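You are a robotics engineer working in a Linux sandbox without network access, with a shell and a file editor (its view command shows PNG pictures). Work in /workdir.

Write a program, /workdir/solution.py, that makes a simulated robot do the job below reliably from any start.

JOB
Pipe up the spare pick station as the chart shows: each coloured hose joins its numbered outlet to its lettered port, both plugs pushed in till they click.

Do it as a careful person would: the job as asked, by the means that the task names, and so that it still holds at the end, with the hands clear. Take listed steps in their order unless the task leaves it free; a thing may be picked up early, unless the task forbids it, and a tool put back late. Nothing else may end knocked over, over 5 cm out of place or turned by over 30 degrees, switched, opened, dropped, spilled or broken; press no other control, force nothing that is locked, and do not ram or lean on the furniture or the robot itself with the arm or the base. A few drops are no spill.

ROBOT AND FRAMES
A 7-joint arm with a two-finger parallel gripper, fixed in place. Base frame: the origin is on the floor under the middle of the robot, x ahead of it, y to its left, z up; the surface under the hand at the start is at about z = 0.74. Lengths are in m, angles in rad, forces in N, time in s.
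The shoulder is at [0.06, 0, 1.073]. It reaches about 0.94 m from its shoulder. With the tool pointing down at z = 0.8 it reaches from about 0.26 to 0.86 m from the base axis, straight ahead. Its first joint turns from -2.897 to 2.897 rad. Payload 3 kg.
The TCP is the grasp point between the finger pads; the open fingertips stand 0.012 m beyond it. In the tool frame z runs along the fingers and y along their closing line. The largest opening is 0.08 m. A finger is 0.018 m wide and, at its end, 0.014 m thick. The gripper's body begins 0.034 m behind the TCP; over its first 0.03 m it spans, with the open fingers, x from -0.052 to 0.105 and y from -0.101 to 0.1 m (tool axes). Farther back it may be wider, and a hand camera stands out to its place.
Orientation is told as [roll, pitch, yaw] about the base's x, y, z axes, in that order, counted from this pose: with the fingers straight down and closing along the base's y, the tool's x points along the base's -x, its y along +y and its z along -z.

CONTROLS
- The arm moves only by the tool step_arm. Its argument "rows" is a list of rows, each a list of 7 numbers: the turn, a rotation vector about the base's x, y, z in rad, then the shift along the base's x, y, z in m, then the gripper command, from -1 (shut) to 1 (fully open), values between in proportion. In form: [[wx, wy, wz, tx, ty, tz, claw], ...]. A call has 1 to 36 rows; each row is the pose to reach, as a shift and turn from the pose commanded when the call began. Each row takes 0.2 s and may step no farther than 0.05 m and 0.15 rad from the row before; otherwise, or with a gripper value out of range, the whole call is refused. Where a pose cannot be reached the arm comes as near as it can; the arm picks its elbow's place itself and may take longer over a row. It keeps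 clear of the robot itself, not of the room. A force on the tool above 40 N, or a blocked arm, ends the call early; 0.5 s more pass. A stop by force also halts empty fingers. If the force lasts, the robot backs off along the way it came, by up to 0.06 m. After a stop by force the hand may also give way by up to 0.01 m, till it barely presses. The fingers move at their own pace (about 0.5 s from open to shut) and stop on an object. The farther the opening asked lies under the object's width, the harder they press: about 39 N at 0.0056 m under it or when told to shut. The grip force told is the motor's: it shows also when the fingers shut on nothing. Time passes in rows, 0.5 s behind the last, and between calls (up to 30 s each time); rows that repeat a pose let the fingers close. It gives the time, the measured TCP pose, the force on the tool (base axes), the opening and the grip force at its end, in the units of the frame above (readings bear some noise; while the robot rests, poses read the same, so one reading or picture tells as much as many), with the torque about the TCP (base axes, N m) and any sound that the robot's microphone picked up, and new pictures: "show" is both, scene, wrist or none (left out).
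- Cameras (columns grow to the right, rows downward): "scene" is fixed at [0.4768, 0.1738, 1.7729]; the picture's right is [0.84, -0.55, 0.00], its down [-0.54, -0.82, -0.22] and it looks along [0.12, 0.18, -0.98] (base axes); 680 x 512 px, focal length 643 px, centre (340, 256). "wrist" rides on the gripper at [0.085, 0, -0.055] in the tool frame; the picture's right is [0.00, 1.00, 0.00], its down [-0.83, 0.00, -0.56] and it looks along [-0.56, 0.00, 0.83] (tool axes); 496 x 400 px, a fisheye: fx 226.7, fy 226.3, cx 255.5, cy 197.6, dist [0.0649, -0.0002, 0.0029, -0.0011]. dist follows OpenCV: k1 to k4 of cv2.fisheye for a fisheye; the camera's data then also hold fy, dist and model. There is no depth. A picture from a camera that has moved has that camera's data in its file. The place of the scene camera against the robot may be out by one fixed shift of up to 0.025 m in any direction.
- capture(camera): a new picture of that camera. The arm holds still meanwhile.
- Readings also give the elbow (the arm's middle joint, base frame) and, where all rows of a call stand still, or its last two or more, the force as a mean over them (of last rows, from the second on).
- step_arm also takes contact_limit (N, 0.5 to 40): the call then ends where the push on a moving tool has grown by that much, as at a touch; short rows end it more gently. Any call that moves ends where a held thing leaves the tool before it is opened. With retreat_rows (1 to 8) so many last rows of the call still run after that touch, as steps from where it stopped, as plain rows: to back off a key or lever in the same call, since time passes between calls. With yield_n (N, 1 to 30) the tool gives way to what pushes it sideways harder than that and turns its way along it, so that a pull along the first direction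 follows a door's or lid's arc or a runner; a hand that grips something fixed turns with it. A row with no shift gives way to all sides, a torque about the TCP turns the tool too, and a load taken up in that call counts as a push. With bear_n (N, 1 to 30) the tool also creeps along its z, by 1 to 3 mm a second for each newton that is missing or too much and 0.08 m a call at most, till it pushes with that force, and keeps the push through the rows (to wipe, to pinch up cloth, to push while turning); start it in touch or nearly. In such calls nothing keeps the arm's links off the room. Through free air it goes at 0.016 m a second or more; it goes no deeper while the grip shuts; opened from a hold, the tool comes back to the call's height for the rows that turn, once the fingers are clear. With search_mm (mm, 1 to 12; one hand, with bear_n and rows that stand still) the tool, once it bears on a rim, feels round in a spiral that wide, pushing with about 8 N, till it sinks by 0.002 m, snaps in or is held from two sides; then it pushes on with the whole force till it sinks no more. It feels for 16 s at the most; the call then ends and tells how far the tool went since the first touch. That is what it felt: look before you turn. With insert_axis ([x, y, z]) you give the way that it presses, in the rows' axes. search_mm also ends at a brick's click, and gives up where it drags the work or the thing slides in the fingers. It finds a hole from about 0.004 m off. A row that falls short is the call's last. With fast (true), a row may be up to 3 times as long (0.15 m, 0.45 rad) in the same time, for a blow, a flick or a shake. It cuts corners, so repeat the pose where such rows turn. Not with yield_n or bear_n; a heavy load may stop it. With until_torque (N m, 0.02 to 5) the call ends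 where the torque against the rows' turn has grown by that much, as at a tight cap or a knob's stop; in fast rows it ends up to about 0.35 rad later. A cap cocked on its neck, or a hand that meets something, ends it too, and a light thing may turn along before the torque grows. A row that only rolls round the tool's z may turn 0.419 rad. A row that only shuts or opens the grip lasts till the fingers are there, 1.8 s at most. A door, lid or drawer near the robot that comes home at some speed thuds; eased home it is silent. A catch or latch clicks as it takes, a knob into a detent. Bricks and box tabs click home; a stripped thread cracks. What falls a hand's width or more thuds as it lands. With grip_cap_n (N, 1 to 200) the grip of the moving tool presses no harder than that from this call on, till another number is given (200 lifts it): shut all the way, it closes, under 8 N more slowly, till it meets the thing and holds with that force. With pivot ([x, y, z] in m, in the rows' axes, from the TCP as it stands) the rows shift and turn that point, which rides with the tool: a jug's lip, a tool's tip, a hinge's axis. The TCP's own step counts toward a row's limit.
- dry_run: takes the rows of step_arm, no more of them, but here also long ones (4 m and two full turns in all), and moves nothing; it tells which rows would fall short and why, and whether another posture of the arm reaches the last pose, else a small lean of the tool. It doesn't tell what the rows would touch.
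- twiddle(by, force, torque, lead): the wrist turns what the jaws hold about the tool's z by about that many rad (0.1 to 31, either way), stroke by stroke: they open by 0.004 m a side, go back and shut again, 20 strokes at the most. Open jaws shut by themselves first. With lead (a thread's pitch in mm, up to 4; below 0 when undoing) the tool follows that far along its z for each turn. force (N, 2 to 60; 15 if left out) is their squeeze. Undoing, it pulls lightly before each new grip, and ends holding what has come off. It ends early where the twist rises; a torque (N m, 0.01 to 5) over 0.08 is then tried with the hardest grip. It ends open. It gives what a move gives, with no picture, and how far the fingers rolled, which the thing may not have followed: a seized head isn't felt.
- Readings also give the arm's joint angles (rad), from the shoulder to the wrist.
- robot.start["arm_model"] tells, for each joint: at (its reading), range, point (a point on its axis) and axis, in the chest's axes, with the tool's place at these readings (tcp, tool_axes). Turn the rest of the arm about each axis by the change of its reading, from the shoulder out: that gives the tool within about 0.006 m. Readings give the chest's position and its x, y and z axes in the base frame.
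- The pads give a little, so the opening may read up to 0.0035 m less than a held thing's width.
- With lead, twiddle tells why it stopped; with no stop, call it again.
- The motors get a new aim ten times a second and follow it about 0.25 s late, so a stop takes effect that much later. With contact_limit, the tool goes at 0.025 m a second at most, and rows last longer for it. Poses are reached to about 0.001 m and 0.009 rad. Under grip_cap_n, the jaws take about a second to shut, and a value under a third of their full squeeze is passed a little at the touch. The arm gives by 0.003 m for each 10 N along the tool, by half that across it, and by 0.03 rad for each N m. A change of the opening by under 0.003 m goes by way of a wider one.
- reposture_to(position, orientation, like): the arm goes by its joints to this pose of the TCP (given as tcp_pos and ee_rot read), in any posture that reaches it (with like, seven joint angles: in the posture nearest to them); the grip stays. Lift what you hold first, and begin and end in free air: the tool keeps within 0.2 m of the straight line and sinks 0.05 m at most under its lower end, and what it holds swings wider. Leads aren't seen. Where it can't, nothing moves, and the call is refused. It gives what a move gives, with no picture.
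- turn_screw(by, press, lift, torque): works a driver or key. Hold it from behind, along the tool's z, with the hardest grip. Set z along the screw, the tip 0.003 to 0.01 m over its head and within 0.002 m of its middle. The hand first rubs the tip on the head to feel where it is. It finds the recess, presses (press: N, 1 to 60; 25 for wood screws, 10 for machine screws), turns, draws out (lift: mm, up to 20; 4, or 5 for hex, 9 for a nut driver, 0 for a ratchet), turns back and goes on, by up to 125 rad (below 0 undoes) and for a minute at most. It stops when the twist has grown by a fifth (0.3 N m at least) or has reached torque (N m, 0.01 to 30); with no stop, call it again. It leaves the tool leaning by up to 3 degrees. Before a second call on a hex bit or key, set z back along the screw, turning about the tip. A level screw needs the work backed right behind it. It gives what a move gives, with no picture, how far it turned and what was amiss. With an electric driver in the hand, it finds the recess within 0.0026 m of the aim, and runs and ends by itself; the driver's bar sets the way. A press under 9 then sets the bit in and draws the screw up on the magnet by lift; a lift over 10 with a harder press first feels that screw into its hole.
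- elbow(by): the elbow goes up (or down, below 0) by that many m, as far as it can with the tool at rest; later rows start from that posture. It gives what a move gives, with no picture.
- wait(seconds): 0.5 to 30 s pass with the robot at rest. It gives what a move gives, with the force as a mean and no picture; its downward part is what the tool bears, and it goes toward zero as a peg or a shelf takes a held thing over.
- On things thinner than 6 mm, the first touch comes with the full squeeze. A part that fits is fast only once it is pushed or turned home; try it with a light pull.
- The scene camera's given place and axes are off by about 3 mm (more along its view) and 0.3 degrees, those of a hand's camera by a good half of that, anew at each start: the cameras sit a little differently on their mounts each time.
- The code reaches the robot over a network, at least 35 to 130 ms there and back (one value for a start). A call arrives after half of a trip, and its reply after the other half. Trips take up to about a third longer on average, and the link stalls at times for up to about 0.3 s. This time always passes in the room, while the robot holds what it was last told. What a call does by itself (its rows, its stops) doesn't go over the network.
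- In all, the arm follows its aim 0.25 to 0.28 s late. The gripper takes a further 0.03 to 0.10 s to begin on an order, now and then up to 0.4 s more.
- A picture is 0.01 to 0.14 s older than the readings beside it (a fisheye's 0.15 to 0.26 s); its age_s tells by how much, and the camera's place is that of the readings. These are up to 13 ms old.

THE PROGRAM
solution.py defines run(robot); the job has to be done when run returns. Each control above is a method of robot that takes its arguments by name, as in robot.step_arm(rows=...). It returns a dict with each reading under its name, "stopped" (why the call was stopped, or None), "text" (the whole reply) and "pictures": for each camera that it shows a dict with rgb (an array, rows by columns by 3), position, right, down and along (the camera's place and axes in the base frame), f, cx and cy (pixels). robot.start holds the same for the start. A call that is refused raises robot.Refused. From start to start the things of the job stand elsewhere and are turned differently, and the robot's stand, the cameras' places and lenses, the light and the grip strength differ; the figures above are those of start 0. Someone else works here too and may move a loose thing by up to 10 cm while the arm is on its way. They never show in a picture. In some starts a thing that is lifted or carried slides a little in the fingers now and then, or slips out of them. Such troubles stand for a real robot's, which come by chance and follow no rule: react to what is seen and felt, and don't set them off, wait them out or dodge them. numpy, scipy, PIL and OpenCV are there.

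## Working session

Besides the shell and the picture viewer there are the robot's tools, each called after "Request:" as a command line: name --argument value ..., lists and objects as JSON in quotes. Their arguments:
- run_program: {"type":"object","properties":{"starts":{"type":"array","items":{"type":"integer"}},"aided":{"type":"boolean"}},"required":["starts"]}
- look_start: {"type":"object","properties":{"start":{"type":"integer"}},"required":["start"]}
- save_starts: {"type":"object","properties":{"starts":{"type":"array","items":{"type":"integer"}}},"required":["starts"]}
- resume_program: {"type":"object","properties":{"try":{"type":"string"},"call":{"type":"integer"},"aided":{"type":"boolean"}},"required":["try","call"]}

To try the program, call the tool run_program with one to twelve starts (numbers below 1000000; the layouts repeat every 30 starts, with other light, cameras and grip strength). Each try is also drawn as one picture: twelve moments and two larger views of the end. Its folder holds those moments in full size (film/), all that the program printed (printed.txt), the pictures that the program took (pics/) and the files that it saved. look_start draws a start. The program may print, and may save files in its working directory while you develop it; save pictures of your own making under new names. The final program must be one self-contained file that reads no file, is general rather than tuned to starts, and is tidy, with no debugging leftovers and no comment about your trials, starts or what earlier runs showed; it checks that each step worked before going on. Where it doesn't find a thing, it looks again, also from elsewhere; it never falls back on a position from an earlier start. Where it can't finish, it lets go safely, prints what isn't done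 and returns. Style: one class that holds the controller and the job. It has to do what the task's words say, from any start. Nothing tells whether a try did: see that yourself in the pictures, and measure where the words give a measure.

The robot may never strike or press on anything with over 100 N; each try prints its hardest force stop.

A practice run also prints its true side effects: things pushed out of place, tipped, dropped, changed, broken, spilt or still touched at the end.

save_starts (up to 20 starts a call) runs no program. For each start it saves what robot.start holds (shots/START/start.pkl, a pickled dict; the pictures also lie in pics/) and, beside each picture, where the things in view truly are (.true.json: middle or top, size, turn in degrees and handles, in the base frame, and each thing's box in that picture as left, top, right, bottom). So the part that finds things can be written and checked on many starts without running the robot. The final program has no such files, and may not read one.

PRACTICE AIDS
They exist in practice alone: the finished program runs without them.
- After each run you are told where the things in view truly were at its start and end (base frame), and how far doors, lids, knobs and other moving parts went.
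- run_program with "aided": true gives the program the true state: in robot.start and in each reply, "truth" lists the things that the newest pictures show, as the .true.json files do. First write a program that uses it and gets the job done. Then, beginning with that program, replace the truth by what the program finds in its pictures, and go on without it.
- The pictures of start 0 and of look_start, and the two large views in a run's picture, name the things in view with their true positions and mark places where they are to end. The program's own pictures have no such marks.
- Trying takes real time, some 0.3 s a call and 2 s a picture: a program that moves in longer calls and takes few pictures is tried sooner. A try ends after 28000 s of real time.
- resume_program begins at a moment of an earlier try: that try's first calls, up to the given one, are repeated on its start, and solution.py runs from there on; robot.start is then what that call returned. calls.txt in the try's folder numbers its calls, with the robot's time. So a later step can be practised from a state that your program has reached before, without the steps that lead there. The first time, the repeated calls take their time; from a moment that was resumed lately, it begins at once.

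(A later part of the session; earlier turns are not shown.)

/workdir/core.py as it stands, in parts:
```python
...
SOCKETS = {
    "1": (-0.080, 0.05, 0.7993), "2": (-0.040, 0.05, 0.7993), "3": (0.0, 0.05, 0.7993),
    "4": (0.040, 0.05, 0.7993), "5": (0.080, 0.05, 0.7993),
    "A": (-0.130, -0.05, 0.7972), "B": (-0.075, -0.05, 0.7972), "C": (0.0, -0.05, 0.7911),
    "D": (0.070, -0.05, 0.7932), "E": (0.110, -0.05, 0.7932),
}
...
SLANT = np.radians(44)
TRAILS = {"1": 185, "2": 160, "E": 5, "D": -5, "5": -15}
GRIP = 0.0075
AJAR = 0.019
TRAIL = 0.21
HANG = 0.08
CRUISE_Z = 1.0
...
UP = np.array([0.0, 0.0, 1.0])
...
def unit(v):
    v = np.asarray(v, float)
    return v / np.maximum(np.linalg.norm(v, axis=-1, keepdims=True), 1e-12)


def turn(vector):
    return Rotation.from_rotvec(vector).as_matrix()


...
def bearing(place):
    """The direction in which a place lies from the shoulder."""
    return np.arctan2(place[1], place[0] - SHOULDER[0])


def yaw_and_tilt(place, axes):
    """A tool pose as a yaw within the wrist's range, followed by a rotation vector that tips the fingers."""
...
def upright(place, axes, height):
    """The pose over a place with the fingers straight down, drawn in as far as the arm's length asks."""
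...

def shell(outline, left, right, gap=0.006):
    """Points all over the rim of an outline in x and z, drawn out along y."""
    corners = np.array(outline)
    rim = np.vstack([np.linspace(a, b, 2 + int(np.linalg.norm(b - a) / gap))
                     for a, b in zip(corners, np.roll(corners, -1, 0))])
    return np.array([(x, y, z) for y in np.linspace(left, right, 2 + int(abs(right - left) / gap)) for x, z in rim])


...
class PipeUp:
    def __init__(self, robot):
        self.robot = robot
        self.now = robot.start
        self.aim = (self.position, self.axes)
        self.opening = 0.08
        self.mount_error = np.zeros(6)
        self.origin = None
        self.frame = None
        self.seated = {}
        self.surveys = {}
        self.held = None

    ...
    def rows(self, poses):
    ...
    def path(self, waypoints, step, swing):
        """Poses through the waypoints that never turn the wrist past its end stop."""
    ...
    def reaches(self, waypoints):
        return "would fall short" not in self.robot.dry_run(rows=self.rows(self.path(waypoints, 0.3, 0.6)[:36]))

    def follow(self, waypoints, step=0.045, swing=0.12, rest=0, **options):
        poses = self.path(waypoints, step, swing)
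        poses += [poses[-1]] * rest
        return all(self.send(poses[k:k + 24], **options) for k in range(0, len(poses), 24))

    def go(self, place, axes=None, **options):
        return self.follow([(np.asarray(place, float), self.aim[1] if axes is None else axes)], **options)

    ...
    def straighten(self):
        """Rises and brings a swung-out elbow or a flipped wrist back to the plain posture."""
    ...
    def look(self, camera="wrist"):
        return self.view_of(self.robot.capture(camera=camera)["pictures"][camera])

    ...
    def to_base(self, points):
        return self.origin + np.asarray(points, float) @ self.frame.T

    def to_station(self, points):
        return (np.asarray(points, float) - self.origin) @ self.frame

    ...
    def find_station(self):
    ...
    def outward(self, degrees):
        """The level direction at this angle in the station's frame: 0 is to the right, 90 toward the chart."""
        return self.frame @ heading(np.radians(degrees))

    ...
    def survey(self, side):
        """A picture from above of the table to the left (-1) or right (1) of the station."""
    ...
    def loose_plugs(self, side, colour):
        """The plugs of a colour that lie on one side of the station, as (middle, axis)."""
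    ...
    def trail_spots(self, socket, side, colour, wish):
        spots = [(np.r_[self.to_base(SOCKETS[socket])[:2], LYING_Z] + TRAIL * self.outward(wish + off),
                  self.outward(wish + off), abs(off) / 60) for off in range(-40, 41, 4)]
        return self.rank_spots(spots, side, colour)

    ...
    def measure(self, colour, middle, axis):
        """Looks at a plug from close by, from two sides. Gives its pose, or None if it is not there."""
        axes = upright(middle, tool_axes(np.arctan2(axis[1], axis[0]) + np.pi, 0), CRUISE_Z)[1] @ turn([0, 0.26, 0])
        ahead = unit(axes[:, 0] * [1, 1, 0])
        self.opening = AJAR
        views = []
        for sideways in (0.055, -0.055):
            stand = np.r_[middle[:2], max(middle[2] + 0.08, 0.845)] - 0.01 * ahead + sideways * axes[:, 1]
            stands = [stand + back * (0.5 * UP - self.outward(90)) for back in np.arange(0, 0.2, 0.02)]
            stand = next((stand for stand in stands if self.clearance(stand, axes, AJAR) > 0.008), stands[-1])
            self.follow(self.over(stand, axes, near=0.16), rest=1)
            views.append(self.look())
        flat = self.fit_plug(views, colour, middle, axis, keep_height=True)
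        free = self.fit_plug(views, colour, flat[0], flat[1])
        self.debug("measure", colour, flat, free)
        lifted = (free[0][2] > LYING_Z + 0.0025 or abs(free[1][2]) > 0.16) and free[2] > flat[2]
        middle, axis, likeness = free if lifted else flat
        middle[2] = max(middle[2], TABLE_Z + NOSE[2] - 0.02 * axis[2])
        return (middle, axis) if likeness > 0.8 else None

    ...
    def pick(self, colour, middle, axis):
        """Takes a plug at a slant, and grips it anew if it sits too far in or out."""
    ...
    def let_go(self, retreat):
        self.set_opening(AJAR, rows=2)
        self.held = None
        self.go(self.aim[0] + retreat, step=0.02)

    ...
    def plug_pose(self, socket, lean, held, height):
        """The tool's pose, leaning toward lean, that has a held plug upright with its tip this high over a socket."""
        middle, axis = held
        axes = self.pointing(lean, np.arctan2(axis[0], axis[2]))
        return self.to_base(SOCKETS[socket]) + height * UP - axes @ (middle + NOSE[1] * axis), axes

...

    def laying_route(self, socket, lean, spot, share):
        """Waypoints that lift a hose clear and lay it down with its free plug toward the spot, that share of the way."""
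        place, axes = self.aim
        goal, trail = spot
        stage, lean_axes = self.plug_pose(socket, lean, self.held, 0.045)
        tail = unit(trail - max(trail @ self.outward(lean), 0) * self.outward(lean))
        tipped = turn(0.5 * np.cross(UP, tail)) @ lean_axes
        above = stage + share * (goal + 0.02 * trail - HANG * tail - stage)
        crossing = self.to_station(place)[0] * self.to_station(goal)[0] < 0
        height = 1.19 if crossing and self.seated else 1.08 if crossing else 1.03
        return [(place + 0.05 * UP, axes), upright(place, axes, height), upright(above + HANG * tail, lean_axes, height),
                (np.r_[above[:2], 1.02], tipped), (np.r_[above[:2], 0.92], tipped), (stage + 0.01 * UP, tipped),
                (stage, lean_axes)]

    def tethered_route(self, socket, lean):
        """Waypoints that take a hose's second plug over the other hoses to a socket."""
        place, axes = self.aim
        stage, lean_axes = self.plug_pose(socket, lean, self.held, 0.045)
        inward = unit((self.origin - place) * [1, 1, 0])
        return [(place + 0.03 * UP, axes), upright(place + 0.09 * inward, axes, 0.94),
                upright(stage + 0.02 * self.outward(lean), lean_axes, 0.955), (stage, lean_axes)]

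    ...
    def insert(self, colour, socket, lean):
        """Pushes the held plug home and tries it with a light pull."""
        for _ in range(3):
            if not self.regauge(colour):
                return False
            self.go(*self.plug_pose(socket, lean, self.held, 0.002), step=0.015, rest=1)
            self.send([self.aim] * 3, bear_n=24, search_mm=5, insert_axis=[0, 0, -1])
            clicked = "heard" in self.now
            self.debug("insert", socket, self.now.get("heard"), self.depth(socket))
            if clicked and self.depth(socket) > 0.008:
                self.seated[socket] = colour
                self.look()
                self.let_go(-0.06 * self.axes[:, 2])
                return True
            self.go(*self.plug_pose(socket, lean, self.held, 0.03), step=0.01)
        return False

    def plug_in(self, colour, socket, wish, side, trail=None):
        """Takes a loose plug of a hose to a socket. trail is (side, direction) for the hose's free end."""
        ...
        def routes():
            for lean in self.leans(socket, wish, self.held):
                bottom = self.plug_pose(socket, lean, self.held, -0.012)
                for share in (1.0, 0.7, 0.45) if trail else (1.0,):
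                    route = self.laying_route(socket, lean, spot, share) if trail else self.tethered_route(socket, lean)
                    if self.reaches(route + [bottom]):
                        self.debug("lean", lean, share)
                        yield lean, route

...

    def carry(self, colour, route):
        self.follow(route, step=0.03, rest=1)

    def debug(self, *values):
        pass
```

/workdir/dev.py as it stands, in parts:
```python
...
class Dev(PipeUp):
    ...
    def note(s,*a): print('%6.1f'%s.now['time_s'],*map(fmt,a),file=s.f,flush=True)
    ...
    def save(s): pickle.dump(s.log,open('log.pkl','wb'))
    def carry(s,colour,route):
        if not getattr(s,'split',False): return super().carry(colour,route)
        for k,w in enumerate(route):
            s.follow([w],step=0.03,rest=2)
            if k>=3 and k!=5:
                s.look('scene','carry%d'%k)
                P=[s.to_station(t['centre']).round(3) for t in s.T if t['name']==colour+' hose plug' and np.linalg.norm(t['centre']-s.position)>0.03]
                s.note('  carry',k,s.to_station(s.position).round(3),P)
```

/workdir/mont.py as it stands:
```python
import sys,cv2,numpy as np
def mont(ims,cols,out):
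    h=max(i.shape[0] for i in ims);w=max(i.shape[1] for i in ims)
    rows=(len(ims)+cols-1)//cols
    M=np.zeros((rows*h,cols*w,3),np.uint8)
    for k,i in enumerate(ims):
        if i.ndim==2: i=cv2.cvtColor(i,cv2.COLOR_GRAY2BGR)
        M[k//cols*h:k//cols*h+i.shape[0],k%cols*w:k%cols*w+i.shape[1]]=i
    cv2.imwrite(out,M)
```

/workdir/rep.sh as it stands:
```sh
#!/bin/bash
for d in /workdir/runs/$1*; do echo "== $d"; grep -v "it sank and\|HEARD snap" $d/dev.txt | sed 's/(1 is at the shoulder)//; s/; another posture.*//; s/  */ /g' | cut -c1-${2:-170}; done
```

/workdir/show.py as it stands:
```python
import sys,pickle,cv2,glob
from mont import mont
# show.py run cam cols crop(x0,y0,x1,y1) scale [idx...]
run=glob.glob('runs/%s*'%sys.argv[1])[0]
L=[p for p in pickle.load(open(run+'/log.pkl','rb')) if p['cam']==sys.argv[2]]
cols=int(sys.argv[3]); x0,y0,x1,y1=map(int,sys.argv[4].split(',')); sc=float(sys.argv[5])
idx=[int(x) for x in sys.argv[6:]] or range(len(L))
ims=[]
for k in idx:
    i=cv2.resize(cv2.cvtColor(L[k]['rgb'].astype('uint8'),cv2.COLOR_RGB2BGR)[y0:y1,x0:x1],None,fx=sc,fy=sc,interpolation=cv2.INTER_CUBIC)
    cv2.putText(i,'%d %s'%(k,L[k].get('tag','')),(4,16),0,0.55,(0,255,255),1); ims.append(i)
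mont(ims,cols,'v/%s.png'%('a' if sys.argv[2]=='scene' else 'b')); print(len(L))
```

Request:
run_program --starts '[21,12]' --aided true

```text
start 21: the program ran to its end; ended at 81 s after 34 calls; force stops 0; side effects: none; picture: runs/015_start21/film.png
truly, at the start (base frame, m): blue air hose middle [0.396, 0.422, 0.743]; blue hose plug middle [0.498, 0.52, 0.746], turned -43.0 degrees; blue hose plug middle [0.302, 0.316, 0.746], turned -43.0 degrees; red air hose middle [0.794, 0.11, 0.743]; red hose plug middle [0.916, 0.182, 0.746], turned -62.0 degrees; red hose plug middle [0.667, 0.048, 0.746], turned -62.0 degrees; green air hose middle [0.453, 0.492, 0.744]; green hose plug middle [0.548, 0.597, 0.746], turned -41.0 degrees; green hose plug middle [0.373, 0.377, 0.746], turned -33.0 degrees; yellow air hose middle [0.688, 0.128, 0.743]; yellow hose plug middle [0.763, 0.248, 0.746], turned -34.0 degrees; yellow hose plug middle [0.606, 0.013, 0.746], turned -34.0 degrees; black air hose middle [0.412, 0.516, 0.743]; black hose plug middle [0.512, 0.617, 0.746], turned -43.0 degrees; black hose plug middle [0.319, 0.409, 0.746], turned -43.0 degrees
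truly, at the end (base frame, m): blue air hose middle [0.396, 0.422, 0.743]; blue hose plug middle [0.498, 0.52, 0.746], turned -43.0 degrees; blue hose plug middle [0.302, 0.316, 0.746], turned -43.0 degrees; red air hose middle [0.794, 0.11, 0.743]; red hose plug middle [0.916, 0.182, 0.746], turned -62.0 degrees; red hose plug middle [0.667, 0.048, 0.746], turned -62.0 degrees; green air hose middle [0.453, 0.492, 0.744]; green hose plug middle [0.548, 0.597, 0.746], turned -41.0 degrees; green hose plug middle [0.373, 0.377, 0.746], turned -33.0 degrees; yellow air hose middle [0.688, 0.128, 0.743]; yellow hose plug middle [0.763, 0.248, 0.746], turned -34.0 degrees; yellow hose plug middle [0.606, 0.013, 0.746], turned -34.0 degrees; black air hose middle [0.412, 0.516, 0.743]; black hose plug middle [0.512, 0.617, 0.746], turned -43.0 degrees; black hose plug middle [0.319, 0.409, 0.746], turned -43.0 degrees; piping chart middle [0.776, 0.476, 0.873], turned -53.0 degrees

start 12: the program ran to its end; ended at 87 s after 36 calls; force stops 0; side effects: none; picture: runs/015_start12/film.png
truly, at the start (base frame, m): blue air hose middle [0.255, 0.399, 0.743]; blue hose plug middle [0.358, 0.497, 0.746], turned -44.0 degrees; blue hose plug middle [0.159, 0.295, 0.746], turned -45.0 degrees; red air hose middle [0.69, 0.089, 0.743]; red hose plug middle [0.811, 0.163, 0.746], turned -61.0 degrees; red hose plug middle [0.564, 0.024, 0.746], turned -61.0 degrees; green air hose middle [0.255, 0.517, 0.743]; green hose plug middle [0.348, 0.624, 0.746], turned -39.0 degrees; green hose plug middle [0.169, 0.404, 0.746], turned -39.0 degrees; yellow air hose middle [0.591, 0.123, 0.743]; yellow hose plug middle [0.685, 0.229, 0.746], turned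 -44.0 degrees; yellow hose plug middle [0.49, 0.024, 0.746], turned -44.0 degrees; black air hose middle [0.237, 0.439, 0.743]; black hose plug middle [0.333, 0.543, 0.746], turned -41.0 degrees; black hose plug middle [0.148, 0.329, 0.746], turned -41.0 degrees; piping chart middle [0.67, 0.463, 0.873], turned -44.0 degrees
truly, at the end (base frame, m): blue air hose middle [0.255, 0.399, 0.743]; blue hose plug middle [0.358, 0.497, 0.746], turned -44.0 degrees; blue hose plug middle [0.159, 0.295, 0.746], turned -45.0 degrees; red air hose middle [0.69, 0.089, 0.743]; red hose plug middle [0.811, 0.163, 0.746], turned -61.0 degrees; red hose plug middle [0.564, 0.024, 0.746], turned -61.0 degrees; green air hose middle [0.255, 0.517, 0.743]; green hose plug middle [0.348, 0.624, 0.746], turned -39.0 degrees; green hose plug middle [0.169, 0.404, 0.746], turned -39.0 degrees; yellow air hose middle [0.591, 0.123, 0.743]; yellow hose plug middle [0.685, 0.229, 0.746], turned -44.0 degrees; yellow hose plug middle [0.49, 0.024, 0.746], turned -44.0 degrees; black air hose middle [0.237, 0.439, 0.743]; black hose plug middle [0.333, 0.543, 0.746], turned -41.0 degrees; black hose plug middle [0.148, 0.329, 0.746], turned -41.0 degrees
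```

```bash
cd /workdir && ./rep.sh 015 120
```

```text
== /workdir/runs/015_start12
 16.6 86 [0.4053 0.2216 0.0006] [-0.0005 0.0014 0.0024 0.0006 -0.0012 -0.003 ]
 19.2 A 300 nu 23.0742 [ 0.96 -0.42 -0.07 2.82 -0.04 0.74 -1.45]
 21.4 [ 1.27 -0.21 -0.67 2.76 0.82 0.92 -2.4 ]
 25.4 SHORT 0.0037 0.0054 [ 1.36 0. -0.52 2.86 2.49 0.54 -2.9 ]
 25.4 [ 1.36 0. -0.52 2.86 2.49 0.54 -2.9 ] (0.1150 0.0636 1.3925)
 30.1 [ 0.98 -0.42 -0.08 2.82 -0.05 0.74 -1.44]
 31.1 A 315 nu 38.0742 [ 0.98 -0.43 -0.08 2.83 -0.05 0.74 -1.45]
 33.3 [ 1.33 -0.22 -0.73 2.76 0.81 0.9 -2.39]
 36.7 [ 1.44 0.02 -0.64 2.85 2.1 0.61 -2.79] (0.1171 0.0632 1.3879)
 40.7 [ 1. -0.43 -0.1 2.83 -0.06 0.74 -1.44]
 41.9 B 300 nu 32.0205 [ 0.9 -0.44 -0.16 2.83 -0.1 0.74 -1.42]
 44.1 [ 1.32 -0.27 -0.89 2.77 0.74 0.86 -2.35]
 47.7 [ 1.53 0.02 -0.86 2.86 2.26 0.58 -2.83] (0.1239 0.0570 1.3846)
 51.9 [ 0.92 -0.44 -0.19 2.83 -0.13 0.75 -1.39]
 53.3 C 290 nu 33.9837 [ 0.79 -0.41 -0.28 2.8 -0.16 0.74 -1.37]
 55.5 [ 1.26 -0.28 -1.03 2.75 0.71 0.84 -2.32]
 59.1 [ 1.65 0.14 -1.16 2.84 2.21 0.69 -2.74] (0.1291 0.0839 1.3821)
 63.3 [ 0.82 -0.41 -0.31 2.8 -0.18 0.74 -1.36]
 64.7 D 285 nu 39.1573 [ 0.73 -0.34 -0.39 2.73 -0.18 0.74 -1.35]
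 66.9 [ 1.2 -0.19 -1.11 2.67 0.79 0.89 -2.35]
 70.3 [ 1.44 0.22 -1.14 2.79 2.08 0.76 -2.66] (0.1464 0.0904 1.3736)
 74.3 [ 0.74 -0.34 -0.4 2.73 -0.2 0.74 -1.34]
 75.5 E 295 nu 54.3587 [ 0.7 -0.28 -0.45 2.67 -0.18 0.74 -1.35]
 77.7 [ 1.1 -0.08 -1.08 2.6 0.89 0.96 -2.41]
 80.7 [ 1.13 0.28 -1. 2.69 1.77 0.89 -2.65] (0.1788 0.0900 1.3648)
 84.3 [ 0.71 -0.29 -0.45 2.68 -0.19 0.74 -1.34]
== /workdir/runs/015_start21
 15.9 87 [0.5111 0.2571 0.0005] [ 0.0021 0.0001 0.0019 0.0005 -0.005 0.0005]
 18.4 A 300 nu 30.8368 [ 0.61 -0.12 0.16 2.52 0.02 0.74 -1.5 ]
 20.6 [ 0.56 0.08 -0.03 2.45 0.94 1.02 -2.41]
 24.1 [ 0.73 0.2 0. 2.57 2.22 0.5 -2.72] (0.1661 0.0957 1.3660)
 28.3 [ 0.65 -0.12 0.12 2.52 0.02 0.73 -1.49]
 29.3 A 315 nu 45.8368 [ 0.65 -0.12 0.12 2.53 0.02 0.73 -1.49]
 31.4 [ 0.6 0.08 -0.06 2.45 0.95 1.01 -2.41]
 34.6 [ 0.65 0.21 0.02 2.57 1.84 0.59 -2.63] (0.1747 0.0913 1.3643)
 38.3 [ 0.62 -0.12 0.14 2.52 0.03 0.74 -1.5 ]
 39.5 B 300 nu 37.7764 [ 0.56 -0.11 0.09 2.51 0.02 0.74 -1.49]
 41.6 [ 0.5 0.09 -0.08 2.44 0.95 1.01 -2.4 ]
 45.0 [ 0.65 0.21 -0.06 2.57 2.03 0.56 -2.65] (0.1780 0.0851 1.3634)
 49.0 [ 0.6 -0.11 0.04 2.51 0. 0.74 -1.48]
 50.4 C 290 nu 36.8501 [ 0.52 -0.06 -0.03 2.46 0. 0.74 -1.48]
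 52.5 [ 0.41 0.13 -0.15 2.39 0.96 1.03 -2.4 ]
 56.1 [ 0.53 0.26 -0.09 2.52 2.06 0.55 -2.65] (0.2034 0.0746 1.3555)
 60.2 [ 0.53 -0.06 -0.04 2.46 0. 0.74 -1.49]
 61.6 D 285 nu 39.6122 [ 0.46 0. -0.1 2.38 -0. 0.76 -1.48]
 63.8 [ 0.28 0.19 -0.14 2.3 0.96 1.05 -2.37]
 67.1 [ 0.39 0.3 -0.09 2.44 1.96 0.56 -2.58] (0.2194 0.0588 1.3496)
 71.1 [ 0.47 0. -0.11 2.38 0. 0.76 -1.49]
 72.2 E 295 nu 53.6694 [ 0.43 0.05 -0.14 2.32 0.01 0.78 -1.5 ]
 74.4 [ 0.2 0.23 -0.13 2.25 0.96 1.06 -2.36]
 77.3 [ 0.27 0.35 -0.1 2.37 1.63 0.67 -2.5 ] (0.2397 0.0389 1.3416)
 81.1 [ 0.44 0.05 -0.15 2.32 0. 0.77 -1.48]
```

```bash
cd /workdir
python - <<'E'
s=open('core.py').read()
def rep(a,b,n=1):
    global s
    assert s.count(a)>=1,a
    s=s.replace(a,b) if n==0 else s.replace(a,b,n)
def between(a,b,new):
    global s
    i=s.index(a); j=s.index(b,i); s=s[:i]+new+s[j:]
rep('def shell(','''def sidelong(place, axes):
    """A tipped pose swung away from pointing outward, to where the wrist can follow the tipping."""
    return turn(max(1.48 + bearing(place) - yaw_and_tilt(place, axes)[0], 0) * UP) @ axes


def shell(''')
rep('''        return [(place + 0.03 * UP, axes), upright(place + 0.09 * inward, axes, 0.94),
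                upright(stage + 0.02 * self.outward(lean), lean_axes, 0.955), (stage, lean_axes)]''','''        swung = sidelong(stage, lean_axes)
        return [(place + 0.03 * UP, axes), upright(place + 0.09 * inward, axes, 0.94),
                upright(stage + 0.02 * self.outward(lean), swung, 0.955), (np.r_[stage[:2], 0.93], swung),
                (np.r_[stage[:2], 0.905], lean_axes), (stage, lean_axes)]''')
rep('''                self.let_go(-0.06 * self.axes[:, 2])
''','''                self.let_go(-0.06 * self.axes[:, 2])
                place, axes = np.r_[self.aim[0][:2], 0.97], self.aim[1]
                self.follow([(place - 0.04 * UP, axes), (place, sidelong(place, axes)), upright(place, sidelong(place, axes), CRUISE_Z)])
''')
open('core.py','w').write(s)
E
cat > solution.py <<'E'
import sys; sys.path.insert(0,'/workdir')
from dev import *
def run(robot):
    a=Dev(robot)
    try: job(a,robot)
    except Exception: a.note(traceback.format_exc()[-300:])
    finally: a.save()
PLAN=[('blue','1',45,-1,(-1,190)),('red','2',45,1,(-1,160)),('red','A',320,-1,None),('blue','B',315,-1,None),
('green','E',300,-1,(1,5)),('green','3',45,1,None),('yellow','D',285,1,(1,-5)),('yellow','4',45,1,None),('black','5',45,-1,(1,-15)),('black','C',290,1,None)]
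def job(a,robot):
    a.note(a.find_station(),a.origin,a.mount_error)
    a.split=True
    for col,s1,l1,side,tr in PLAN:
        if tr and tr[0]!=side: a.survey(tr[0])
        if not any(a.plug_in(col,s1,l1,side,tr) for _ in range(3)): return
    a.look('scene')
E
cp solution.py sol_plan.py; sed -i 's/if k>=3 and k!=5:/if len(route)==7 and k in (4,6):/' dev.py; sed -i 's/TRAILS = {"1": 185/TRAILS = {"1": 190/' core.py
```

```text
(no output)
```

Request:
run_program --starts '[21]' --aided true

```text
start 21: the program ran to its end; ended at 158 s after 95 calls; force stops 0; side effects: none; picture: runs/016_start21/film.png
truly, at the start (base frame, m): blue air hose middle [0.396, 0.422, 0.743]; blue hose plug middle [0.498, 0.52, 0.746], turned -43.0 degrees; blue hose plug middle [0.302, 0.316, 0.746], turned -43.0 degrees; red air hose middle [0.794, 0.11, 0.743]; red hose plug middle [0.916, 0.182, 0.746], turned -62.0 degrees; red hose plug middle [0.667, 0.048, 0.746], turned -62.0 degrees; green air hose middle [0.453, 0.492, 0.744]; green hose plug middle [0.548, 0.597, 0.746], turned -41.0 degrees; green hose plug middle [0.373, 0.377, 0.746], turned -33.0 degrees; yellow air hose middle [0.688, 0.128, 0.743]; yellow hose plug middle [0.763, 0.248, 0.746], turned -34.0 degrees; yellow hose plug middle [0.606, 0.013, 0.746], turned -34.0 degrees; black air hose middle [0.412, 0.516, 0.743]; black hose plug middle [0.512, 0.617, 0.746], turned -43.0 degrees; black hose plug middle [0.319, 0.409, 0.746], turned -43.0 degrees
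truly, at the end (base frame, m): blue air hose middle [0.4, 0.36, 0.805]; blue hose plug middle [0.3, 0.426, 0.748], turned 71.0 degrees; blue hose plug middle [0.49, 0.349, 0.808], turned 113.0 degrees; red air hose middle [0.495, 0.397, 0.81]; red hose plug middle [0.55, 0.486, 0.747], turned -30.0 degrees; red hose plug middle [0.518, 0.32, 0.808], turned 111.0 degrees; green air hose middle [0.411, 0.487, 0.743]; green hose plug middle [0.508, 0.582, 0.746], turned -55.0 degrees; green hose plug middle [0.36, 0.359, 0.746], turned -13.0 degrees; yellow air hose middle [0.688, 0.128, 0.743]; yellow hose plug middle [0.763, 0.248, 0.746], turned -34.0 degrees; yellow hose plug middle [0.606, 0.013, 0.746], turned -34.0 degrees; black air hose middle [0.41, 0.517, 0.743]; black hose plug middle [0.511, 0.616, 0.746], turned -44.0 degrees; black hose plug middle [0.319, 0.408, 0.746], turned -42.0 degrees; folded teal t-shirt middle [0.115, 0.748, 0.788], turned -45.0 degrees
```

```bash
cd /workdir && ./rep.sh 016 | tail -14; python show.py 016 scene 4 120,60,520,400 0.8;  python show.py 016 wrist 4 60,20,440,380 0.84 $(python -c "
import pickle;L=[p for p in pickle.load(open('runs/016_start21/log.pkl','rb')) if p['cam']=='wrist'];print(*range(len(L)-5,len(L)-1))"); python -c "
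import cv2,numpy as np
a=cv2.imread('v/a.png');b=cv2.imread('v/b.png');w=max(a.shape[1],b.shape[1]);f=lambda i:np.pad(i,((0,0),(0,w-i.shape[1]),(0,0)));cv2.imwrite('v/c.png',np.vstack([f(a),f(b)]))"
```

```text
 82.6 insert 1 snap 0.0119
 104.6 plugs red (([0.3381 0.2306 0.746 ] [0.2816 0.9595 0. ]) ([ 0.2581 -0.0366 0.746 ] [-0.2918 -0.9565 0. ]))
 113.1 measure red | err [ 1.7 -0.3 0.2] yaw 0.4 z 0.7462 pitch 0.0 lk 0.95 | err [ 0.8 -0.3 -2.6] yaw 0.4 z 0.7435 pitch -2.5 lk 0.99
 113.1 gap 0.0104 0.5648 ([-0.2181 0.1613 0.7458] [-0.848 0.5299 0. ])
 117.8 gauge red -0.0011 0.8664 true shift [-2.2 -0.2 0.2] w 0.0104
 117.8 dry 14 row 10 (row 10: the arm is stretched; short by 0.011 m and 0.052 rad
 117.8 lean 45 0.7000
 133.2 carry 4 [-0.127 0.108 0.919] ([-0.118 0.185 0.753])
 137.0 carry 6 [-0.033 0.058 0.872] ([-0.125 0.187 0.752])
 137.0 gauge red -0.0006 0.4026 true shift [-0.6 0.1 0.2] w 0.0104
 142.1 insert 2 snap 0.0120
 155.7 plugs red ()
 156.9 plugs red ()
 158.1 plugs red ()
4
24
```

View /workdir/v/c.png

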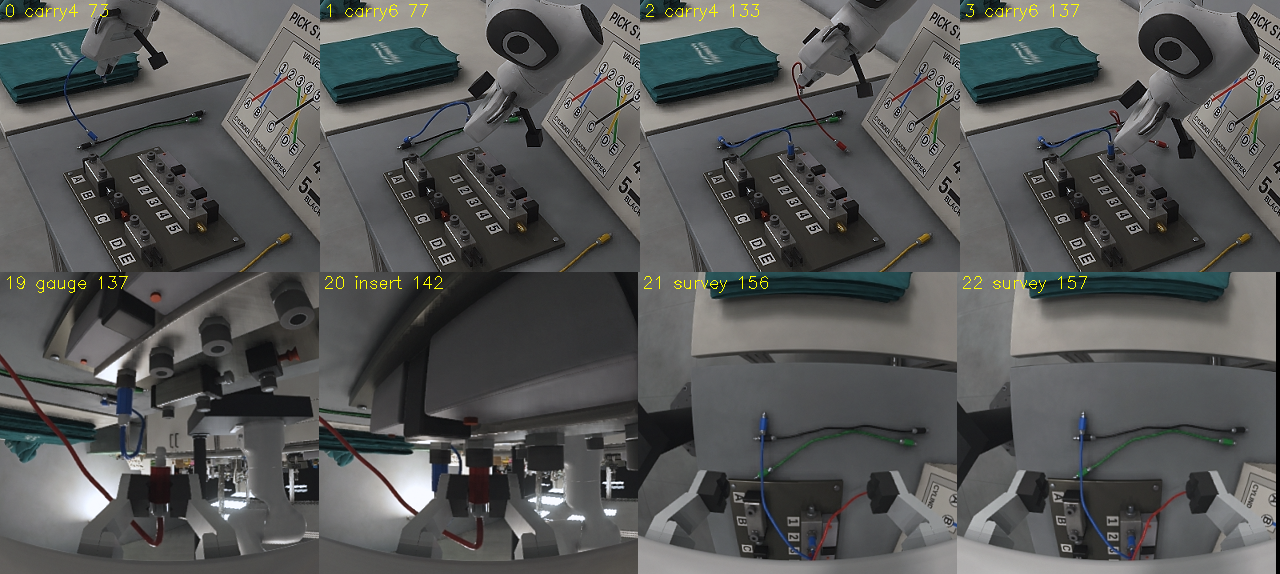

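```bash
cd /workdir && cat > solution.py <<'E'
import sys; sys.path.insert(0,'/workdir')
from dev import *
def run(robot):
    a=Dev(robot)
    try: job(a,robot)
    except Exception: a.note(traceback.format_exc()[-600:])
    finally: a.save()
def free(a,col,n,tag):
    out=[]
    for k in range(n):
        r=a.robot.capture(camera='scene')
        P=[a.to_station(t['centre'])-a.to_station(a.position) for t in r['truth'] if t['name']==col+' hose plug' and np.linalg.norm(t['centre']-a.position)>0.03]
        out.append('%.1f:'%r['time_s']+(str((P[0]*1000).round().astype(int)) if P else '-'))
        if k in (n//2,): a.robot.wait(seconds=3)
    a.look('scene',tag); a.note(tag,a.to_station(a.position).round(3),*out)
def job(a,robot):
    a.find_station(); a.survey(-1)
    plugs=a.loose_plugs(1,'red'); plugs.sort(key=lambda p:a.to_station(p[0])[1])
    m,ax=a.measure('red',*plugs[0]); a.pick('red',m,ax)
    spot=a.trail_spots('2',-1,'red',160)[0]; a.note(a.to_station(spot[0]),spot[1]@a.frame)
    R=a.laying_route('2',45,spot,0.7)
    a.follow(R[:3],step=0.03,rest=1); free(a,'red',12,'upright')
    a.follow(R[3:4],step=0.03,rest=1); free(a,'red',12,'tipped')
    p,ax=R[3]
    for z in (0.99,0.96,0.92):
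        a.go(np.r_[p[:2],z],ax,step=0.02); free(a,'red',1,'z%.2f'%z)
    a.follow(R[5:6],step=0.03,rest=1); free(a,'red',1,'drag')
    a.follow(R[6:],step=0.03,rest=1); free(a,'red',1,'stage')
E
```

```text
(no output)
```

Request:
run_program --starts '[21]' --aided true

```text
start 21: the program ran to its end; ended at 55 s after 28 calls; force stops 0; side effects: red hose b is still touched; picture: runs/017_start21/film.png
truly, at the start (base frame, m): blue air hose middle [0.396, 0.422, 0.743]; blue hose plug middle [0.498, 0.52, 0.746], turned -43.0 degrees; blue hose plug middle [0.302, 0.316, 0.746], turned -43.0 degrees; red air hose middle [0.794, 0.11, 0.743]; red hose plug middle [0.916, 0.182, 0.746], turned -62.0 degrees; red hose plug middle [0.667, 0.048, 0.746], turned -62.0 degrees; green air hose middle [0.453, 0.492, 0.744]; green hose plug middle [0.548, 0.597, 0.746], turned -41.0 degrees; green hose plug middle [0.373, 0.377, 0.746], turned -33.0 degrees; yellow air hose middle [0.688, 0.128, 0.743]; yellow hose plug middle [0.763, 0.248, 0.746], turned -34.0 degrees; yellow hose plug middle [0.606, 0.013, 0.746], turned -34.0 degrees; black air hose middle [0.412, 0.516, 0.743]; black hose plug middle [0.512, 0.617, 0.746], turned -43.0 degrees; black hose plug middle [0.319, 0.409, 0.746], turned -43.0 degrees
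truly, at the end (base frame, m): blue air hose middle [0.396, 0.422, 0.743]; blue hose plug middle [0.498, 0.52, 0.746], turned -43.0 degrees; blue hose plug middle [0.302, 0.316, 0.746], turned -43.0 degrees; red air hose middle [0.332, 0.492, 1.003]; red hose plug middle [0.283, 0.521, 0.875], turned 86.0 degrees; red hose plug middle [0.408, 0.469, 1.067], turned 105.0 degrees; green air hose middle [0.453, 0.492, 0.744]; green hose plug middle [0.548, 0.597, 0.746], turned -41.0 degrees; green hose plug middle [0.373, 0.377, 0.746], turned -33.0 degrees; yellow air hose middle [0.688, 0.128, 0.743]; yellow hose plug middle [0.763, 0.248, 0.746], turned -34.0 degrees; yellow hose plug middle [0.606, 0.013, 0.746], turned -34.0 degrees; black air hose middle [0.412, 0.516, 0.743]; black hose plug middle [0.512, 0.617, 0.746], turned -43.0 degrees; black hose plug middle [0.319, 0.409, 0.746], turned -43.0 degrees; piping chart middle [0.776, 0.476, 0.873], turned -53.0 degrees
```

```bash
cd /workdir && ./rep.sh 017 420; python show.py 017 scene 4 120,0,520,340 0.8
```

```text
== /workdir/runs/017_start21
 41.8 measure red | err [ 2. -0.4 0.2] yaw 0.3 z 0.7462 pitch 0.0 lk 0.97 | err [ 1.5 -0.4 -1.2] yaw 0.4 z 0.7449 pitch -3.0 lk 0.98
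 46.6 gauge red -0.0014 0.8677 true shift [-2. -0.1 0.2] w 0.0103
 46.6 [-0.248 0.0792 0.7458] [-0.9903 0.1392 0. ]
 55.3 Traceback (most recent call last):
 File "solution.py", line 5, in run
 try: job(a,robot)
 ~~~^^^^^^^^^
 File "solution.py", line 22, in job
 a.follow(R[:3],step=0.03,rest=1); free(a,'red',12,'upright')
 ~~~~^^^^^^^^^^^^^^^^^^^^^^
 File "solution.py", line 13, in free
 out.append('%.1f:'%r['time_s']+(str((P[0]*1000).round().astype(int)) if P else '-'))
 ~^^^^^^^^^^
KeyError: 'time_s'
Traceback (most recent call last):
  File "/workdir/show.py", line 12, in <module>
    mont(ims,cols,'v/%s.png'%('a' if sys.argv[2]=='scene' else 'b')); print(len(L))
    ~~~~^^^^^^^^^^^^^^^^^^^^^^^^^^^^^^^^^^^^^^^^^^^^^^^^^^^^^^^^^^^^
  File "/workdir/mont.py", line 3, in mont
    h=max(i.shape[0] for i in ims);w=max(i.shape[1] for i in ims)
ValueError: max() iterable argument is empty
```

View /workdir/v/a.png

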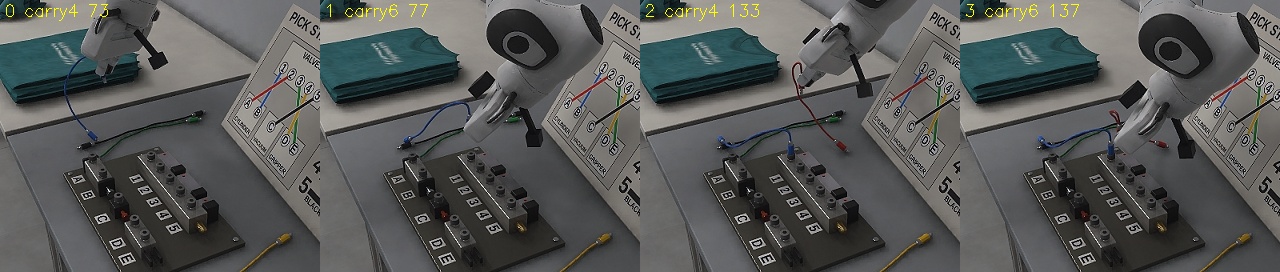

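```bash
cd /workdir && python - <<'E'
s=open('solution.py').read()
s=s.replace("r=a.robot.capture(camera='scene')","r=a.robot.step_arm(rows=a.rows([a.aim]),show='scene')").replace("free(a,'red',12","free(a,'red',9")
open('solution.py','w').write(s)
E
```

```text
(no output)
```

Request:
run_program --starts '[21]' --aided true

```text
start 21: the program ran to its end; ended at 106 s after 70 calls; force stops 0; side effects: red hose b is still touched; picture: runs/018_start21/film.png
truly, at the start (base frame, m): blue air hose middle [0.396, 0.422, 0.743]; blue hose plug middle [0.498, 0.52, 0.746], turned -43.0 degrees; blue hose plug middle [0.302, 0.316, 0.746], turned -43.0 degrees; red air hose middle [0.794, 0.11, 0.743]; red hose plug middle [0.916, 0.182, 0.746], turned -62.0 degrees; red hose plug middle [0.667, 0.048, 0.746], turned -62.0 degrees; green air hose middle [0.453, 0.492, 0.744]; green hose plug middle [0.548, 0.597, 0.746], turned -41.0 degrees; green hose plug middle [0.373, 0.377, 0.746], turned -33.0 degrees; yellow air hose middle [0.688, 0.128, 0.743]; yellow hose plug middle [0.763, 0.248, 0.746], turned -34.0 degrees; yellow hose plug middle [0.606, 0.013, 0.746], turned -34.0 degrees; black air hose middle [0.412, 0.516, 0.743]; black hose plug middle [0.512, 0.617, 0.746], turned -43.0 degrees; black hose plug middle [0.319, 0.409, 0.746], turned -43.0 degrees
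truly, at the end (base frame, m): blue air hose middle [0.396, 0.422, 0.743]; blue hose plug middle [0.498, 0.52, 0.746], turned -43.0 degrees; blue hose plug middle [0.302, 0.316, 0.746], turned -43.0 degrees; red air hose middle [0.446, 0.365, 0.844]; red hose plug middle [0.37, 0.435, 0.752], turned 55.0 degrees; red hose plug middle [0.518, 0.321, 0.865], turned 112.0 degrees; green air hose middle [0.453, 0.492, 0.744]; green hose plug middle [0.548, 0.597, 0.746], turned -41.0 degrees; green hose plug middle [0.373, 0.377, 0.746], turned -33.0 degrees; yellow air hose middle [0.688, 0.128, 0.743]; yellow hose plug middle [0.763, 0.248, 0.746], turned -34.0 degrees; yellow hose plug middle [0.606, 0.013, 0.746], turned -34.0 degrees; black air hose middle [0.411, 0.517, 0.743]; black hose plug middle [0.512, 0.617, 0.746], turned -43.0 degrees; black hose plug middle [0.319, 0.409, 0.746], turned -40.0 degrees; piping chart middle [0.776, 0.476, 0.873], turned -53.0 degrees
```

```bash
cd /workdir && ./rep.sh 018 420; python show.py 018 scene 4 120,0,520,340 0.8
```

```text
== /workdir/runs/018_start21
 41.4 measure red | err [ 1.9 -0.4 0.6] yaw 0.5 z 0.7466 pitch 0.0 lk 0.97 | err [ 1.4 -0.3 -0.7] yaw 0.6 z 0.7454 pitch -2.6 lk 0.98
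 46.2 gauge red -0.0016 0.8672 true shift [-1.9 -0.2 0.6] w 0.0103
 46.2 [-0.2495 0.0646 0.7454] [-0.9976 0.0698 0. ]
 54.8 upright [-0.223 0.065 1.079] 55.5:[ -48 -42 -226] 56.3:[ -49 -42 -226] 57.1:[ -49 -42 -226] 57.9:[ -49 -42 -226] 58.6:[ -49 -42 -226] 62.9:[ -49 -42 -226] 63.7:[ -49 -42 -226] 64.5:[ -49 -42 -226] 65.2:[ -49 -42 -226]
 67.1 tipped [-0.142 0.059 1.02 ] 67.8:[ -85 -32 -207] 68.6:[ -77 -31 -209] 69.4:[ -71 -29 -211] 70.2:[ -67 -29 -212] 70.9:[ -65 -29 -212] 75.2:[ -65 -29 -212] 76.0:[ -65 -29 -212] 76.8:[ -65 -29 -212] 77.5:[ -65 -29 -212]
 78.6 z0.99 [-0.143 0.06 0.99 ] 79.4:[ -64 -29 -212]
 84.0 z0.96 [-0.143 0.06 0.959] 84.8:[ -65 -29 -200]
 89.4 z0.92 [-0.143 0.059 0.919] 90.2:[ -76 -39 -165]
 95.4 drag [-0.033 0.056 0.881] 96.1:[-196 -32 -133]
 101.5 stage [-0.033 0.057 0.873] 102.3:[-192 -31 -122]
7
```

View /workdir/v/a.png

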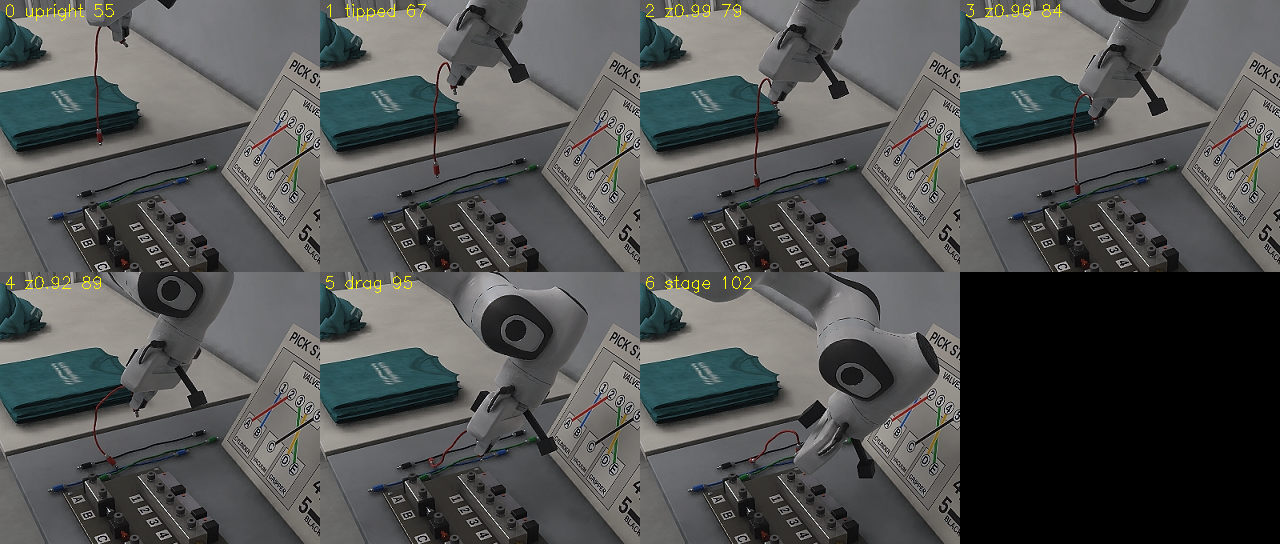

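```bash
cd /workdir
python - <<'E'
s=open('core.py').read()
def rep(a,b,n=1):
    global s
    assert s.count(a)>=1,a
    s=s.replace(a,b) if n==0 else s.replace(a,b,n)
def between(a,b,new):
    global s
    i=s.index(a); j=s.index(b,i); s=s[:i]+new+s[j:]
between('    def laying_route(','    def tethered_route','''    def laying_route(self, socket, lean, trail):
        """Waypoints that lift a hose clear, touch its free plug down in the direction trail and draw it to a socket."""
        place, axes = self.aim
        stage, lean_axes = self.plug_pose(socket, lean, self.held, 0.045)
        swung = sidelong(stage, lean_axes)
        above = self.to_base(SOCKETS[socket]) + TOUCHDOWN * trail + HANG * unit(swung[:, 0] * [1, 1, 0])
        crossing = self.to_station(place)[0] * self.to_station(above)[0] < 0
        height = 1.19 if crossing and self.seated else 1.08 if crossing else 1.01
        return [(place + 0.05 * UP, axes), upright(place, axes, height), upright(above, swung, height),
                upright(above, swung, 1.0), (np.r_[stage[:2], 0.89], swung), (stage, lean_axes)]

''')
rep('HANG = 0.08','HANG = 0.065\nTOUCHDOWN = 0.265')
rep('''                for share in (1.0, 0.7, 0.45) if trail else (1.0,):
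                    route = self.laying_route(socket, lean, spot, share) if trail else self.tethered_route(socket, lean)
                    if self.reaches(route + [bottom]):
                        self.debug("lean", lean, share)
                        yield lean, route''','''                route = self.laying_route(socket, lean, spot[1]) if trail else self.tethered_route(socket, lean)
                if self.reaches(route + [bottom]):
                    self.debug("lean", lean)
                    yield lean, route''')
rep('''        self.opening = 0.08
        self.straighten()''','''        self.opening = AJAR
        self.straighten()''')
rep('"5": -15}','"5": -30}')
rep('for off in range(-40, 41, 4)]','for off in range(-20, 21, 4)]')
open('core.py','w').write(s)
s=open('dev.py').read()
between('    def carry(','\0' if False else "s.note('  carry'",'''    def carry(s,colour,route):
        super().carry(colour,route)
        if getattr(s,'split',False):
            for k in [0]:
                s.look('scene','carry')
                P=[s.to_station(t['centre']).round(3) for t in s.T if t['name']==colour+' hose plug' and np.linalg.norm(t['centre']-s.position)>0.03]
                ''')
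open('dev.py','w').write(s)
E
sed -i "s/(1,-15)/(1,-30)/" sol_plan.py; cp sol_plan.py solution.py; tail -8 dev.py
```

```text
    def save(s): pickle.dump(s.log,open('log.pkl','wb'))
    def carry(s,colour,route):
        super().carry(colour,route)
        if getattr(s,'split',False):
            for k in [0]:
                s.look('scene','carry')
                P=[s.to_station(t['centre']).round(3) for t in s.T if t['name']==colour+' hose plug' and np.linalg.norm(t['centre']-s.position)>0.03]
                s.note('  carry',k,s.to_station(s.position).round(3),P)
```

Request:
run_program --starts '[21]' --aided true

```text
start 21: the program ran to its end; ended at 285 s after 151 calls; force stops 0; side effects: blue hose a is still touched; picture: runs/019_start21/film.png
truly, at the start (base frame, m): blue air hose middle [0.396, 0.422, 0.743]; blue hose plug middle [0.498, 0.52, 0.746], turned -43.0 degrees; blue hose plug middle [0.302, 0.316, 0.746], turned -43.0 degrees; red air hose middle [0.794, 0.11, 0.743]; red hose plug middle [0.916, 0.182, 0.746], turned -62.0 degrees; red hose plug middle [0.667, 0.048, 0.746], turned -62.0 degrees; green air hose middle [0.453, 0.492, 0.744]; green hose plug middle [0.548, 0.597, 0.746], turned -41.0 degrees; green hose plug middle [0.373, 0.377, 0.746], turned -33.0 degrees; yellow air hose middle [0.688, 0.128, 0.743]; yellow hose plug middle [0.763, 0.248, 0.746], turned -34.0 degrees; yellow hose plug middle [0.606, 0.013, 0.746], turned -34.0 degrees; black air hose middle [0.412, 0.516, 0.743]; black hose plug middle [0.512, 0.617, 0.746], turned -43.0 degrees; black hose plug middle [0.319, 0.409, 0.746], turned -43.0 degrees
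truly, at the end (base frame, m): blue air hose middle [0.429, 0.335, 0.869]; blue hose plug middle [0.423, 0.278, 0.849], turned -124.0 degrees; blue hose plug middle [0.49, 0.349, 0.808], turned 112.0 degrees; red air hose middle [0.447, 0.338, 0.871]; red hose plug middle [0.384, 0.313, 0.806], turned -125.0 degrees; red hose plug middle [0.518, 0.32, 0.808], turned 115.0 degrees; green air hose middle [0.43, 0.476, 0.743]; green hose plug middle [0.513, 0.59, 0.746], turned -35.0 degrees; yellow air hose middle [0.688, 0.128, 0.743]; yellow hose plug middle [0.763, 0.248, 0.746], turned -34.0 degrees; yellow hose plug middle [0.606, 0.013, 0.746], turned -34.0 degrees; black air hose middle [0.424, 0.5, 0.743]; black hose plug middle [0.508, 0.614, 0.746], turned -29.0 degrees; black hose plug middle [0.32, 0.405, 0.746], turned -61.0 degrees; piping chart middle [0.776, 0.476, 0.873], turned -53.0 degrees
```

```bash
cd /workdir && ./rep.sh 019 150 | grep -v "gauge"; python show.py 019 scene 4 100,40,580,440 0.66
```

```text
== /workdir/runs/019_start21
 15.9 87 [0.5111 0.2571 0.0004] [ 0.0022 0.0001 0.0019 0.0001 -0.0048 0.0006]
 24.6 plugs blue (([-0.1957 0.1753 0.746 ] [-0.0458 0.999 0. ]) ([-0.1904 -0.1049 0.746 ] [ 0.0179 -0.9998 0. ]))
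 32.1 measure blue | err [ 1.5 -1.1 0.4] yaw -0.3 z 0.7464 pitch 0.0 lk 0.97 | err [ 1.3 -1. -0.2] yaw -0.2 z 0.7459 pitch -3.0 lk 0.97
 32.1 gap -0.0146 2.5350 ([-0.2868 0.0135 0.7456] [-0.9848 -0.1736 0. ])
 32.1 shift [-0.26 -0.0755 0.753 ] 90.0000 False 0.0000 0.0020
 47.5 plugs blue (([-0.1833 0.1886 0.746 ] [0.0891 0.996 0. ]) ([-0.2621 -0.0761 0.746 ] [-0.1524 -0.9883 0. ]))
 54.6 measure blue | err [ 1.3 -0.8 0.4] yaw 0.3 z 0.7464 pitch 0.0 lk 0.96 | err [ 1. -0.7 -0.3] yaw 0.8 z 0.7458 pitch -2.5 lk 0.96
 54.6 gap 0.0086 0.6644 ([-0.2868 0.0135 0.7456] [-0.9848 -0.1736 0. ])
 59.3 lean 45
 68.9 carry 0 [-0.072 0.057 0.872] ([-0.243 -0.003 0.754])
 74.2 insert 1 snap 0.0119
 96.4 plugs red (([0.3384 0.2312 0.746 ] [0.2906 0.9568 0. ]) ([ 0.2586 -0.0361 0.746 ] [-0.2925 -0.9563 0. ]))
 105.0 measure red | err [ 1.6 -0.3 0.4] yaw 0.6 z 0.7464 pitch 0.0 lk 0.97 | err [ 1. -0.3 -1.3] yaw 0.7 z 0.7448 pitch -2.9 lk 0.98
 105.0 gap 0.0104 0.5255 ([-0.248 0.0792 0.7456] [-0.9903 0.1392 0. ])
 110.1 lean 45
 123.1 carry 0 [-0.033 0.057 0.873] ([-0.221 0.059 0.753])
 135.6 insert 2 None 0.0101
 149.3 insert 2 None 0.0088
 155.3 insert 2 snap 0.0121
 169.1 plugs red (([-0.2214 0.056 0.746 ] [-0.6249 0.7807 0. ]))
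 172.6 measure red | err [ 1.5 -0.7 -6.6] yaw -56.5 z 0.7464 pitch 0.0 lk 0.69 | err [1.7 0.7 0.7] yaw -48.0 z 0.7549 pitch -28.5 lk 0.97
 172.6 gap 0.0167 1.7453 None
 172.6 shift [-0.2495 0.0646 0.7526] 90.0000 True 0.0000 0.0234
 197.4 plugs red (([-0.2389 0.0595 0.746 ] [-0.8789 0.4771 0. ]))
 200.8 measure red | err [ 1.2 -0.5 -3.6] yaw -25.0 z 0.7464 pitch 0.0 lk 0.87 | err [ 1. -0.2 -0.5] yaw -26.0 z 0.7504 pitch -22.0 lk 0.97
 200.8 gap 0.0341 0.1553 None
 205.4 lean 320
 217.5 carry 0 [-0.123 -0.055 0.869] ([-0.04 0.049 0.808])
 223.8 insert A snap 0.0152
 236.7 plugs blue (([-0.2838 -0.0233 0.746 ] [-0.9949 -0.1004 0. ]))
 239.9 measure blue | err [ 1.6 0.1 -1.6] yaw -16.9 z 0.7464 pitch 0.0 lk 0.91 | err [1.7 0.1 0.4] yaw -16.6 z 0.7491 pitch -16.2 lk 0.97
 239.9 gap 0.0343 0.0000 None
 244.3 lean 315
 254.7 carry 0 [-0.067 -0.057 0.869] ([-0.08 0.05 0.808])
 262.6 insert B None 0.0145
 269.2 insert B None 0.0096
 283.1 insert B None 0.0100
 284.7 ^^^^^^^^^^^^^^^^^^^^^^^^^^^^^^^^
 File "solution.py", line 15, in <genexpr>
 if not any(a.plug_in(col,s1,l1,side,tr) for _ in range(3)): return
 ~~~~~~~~~^^^^^^^^^^^^^^^^^^^
 File "/workdir/core.py", line 795, in plug_in
 raise RuntimeError("no insert")
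RuntimeError: no insert

4
```

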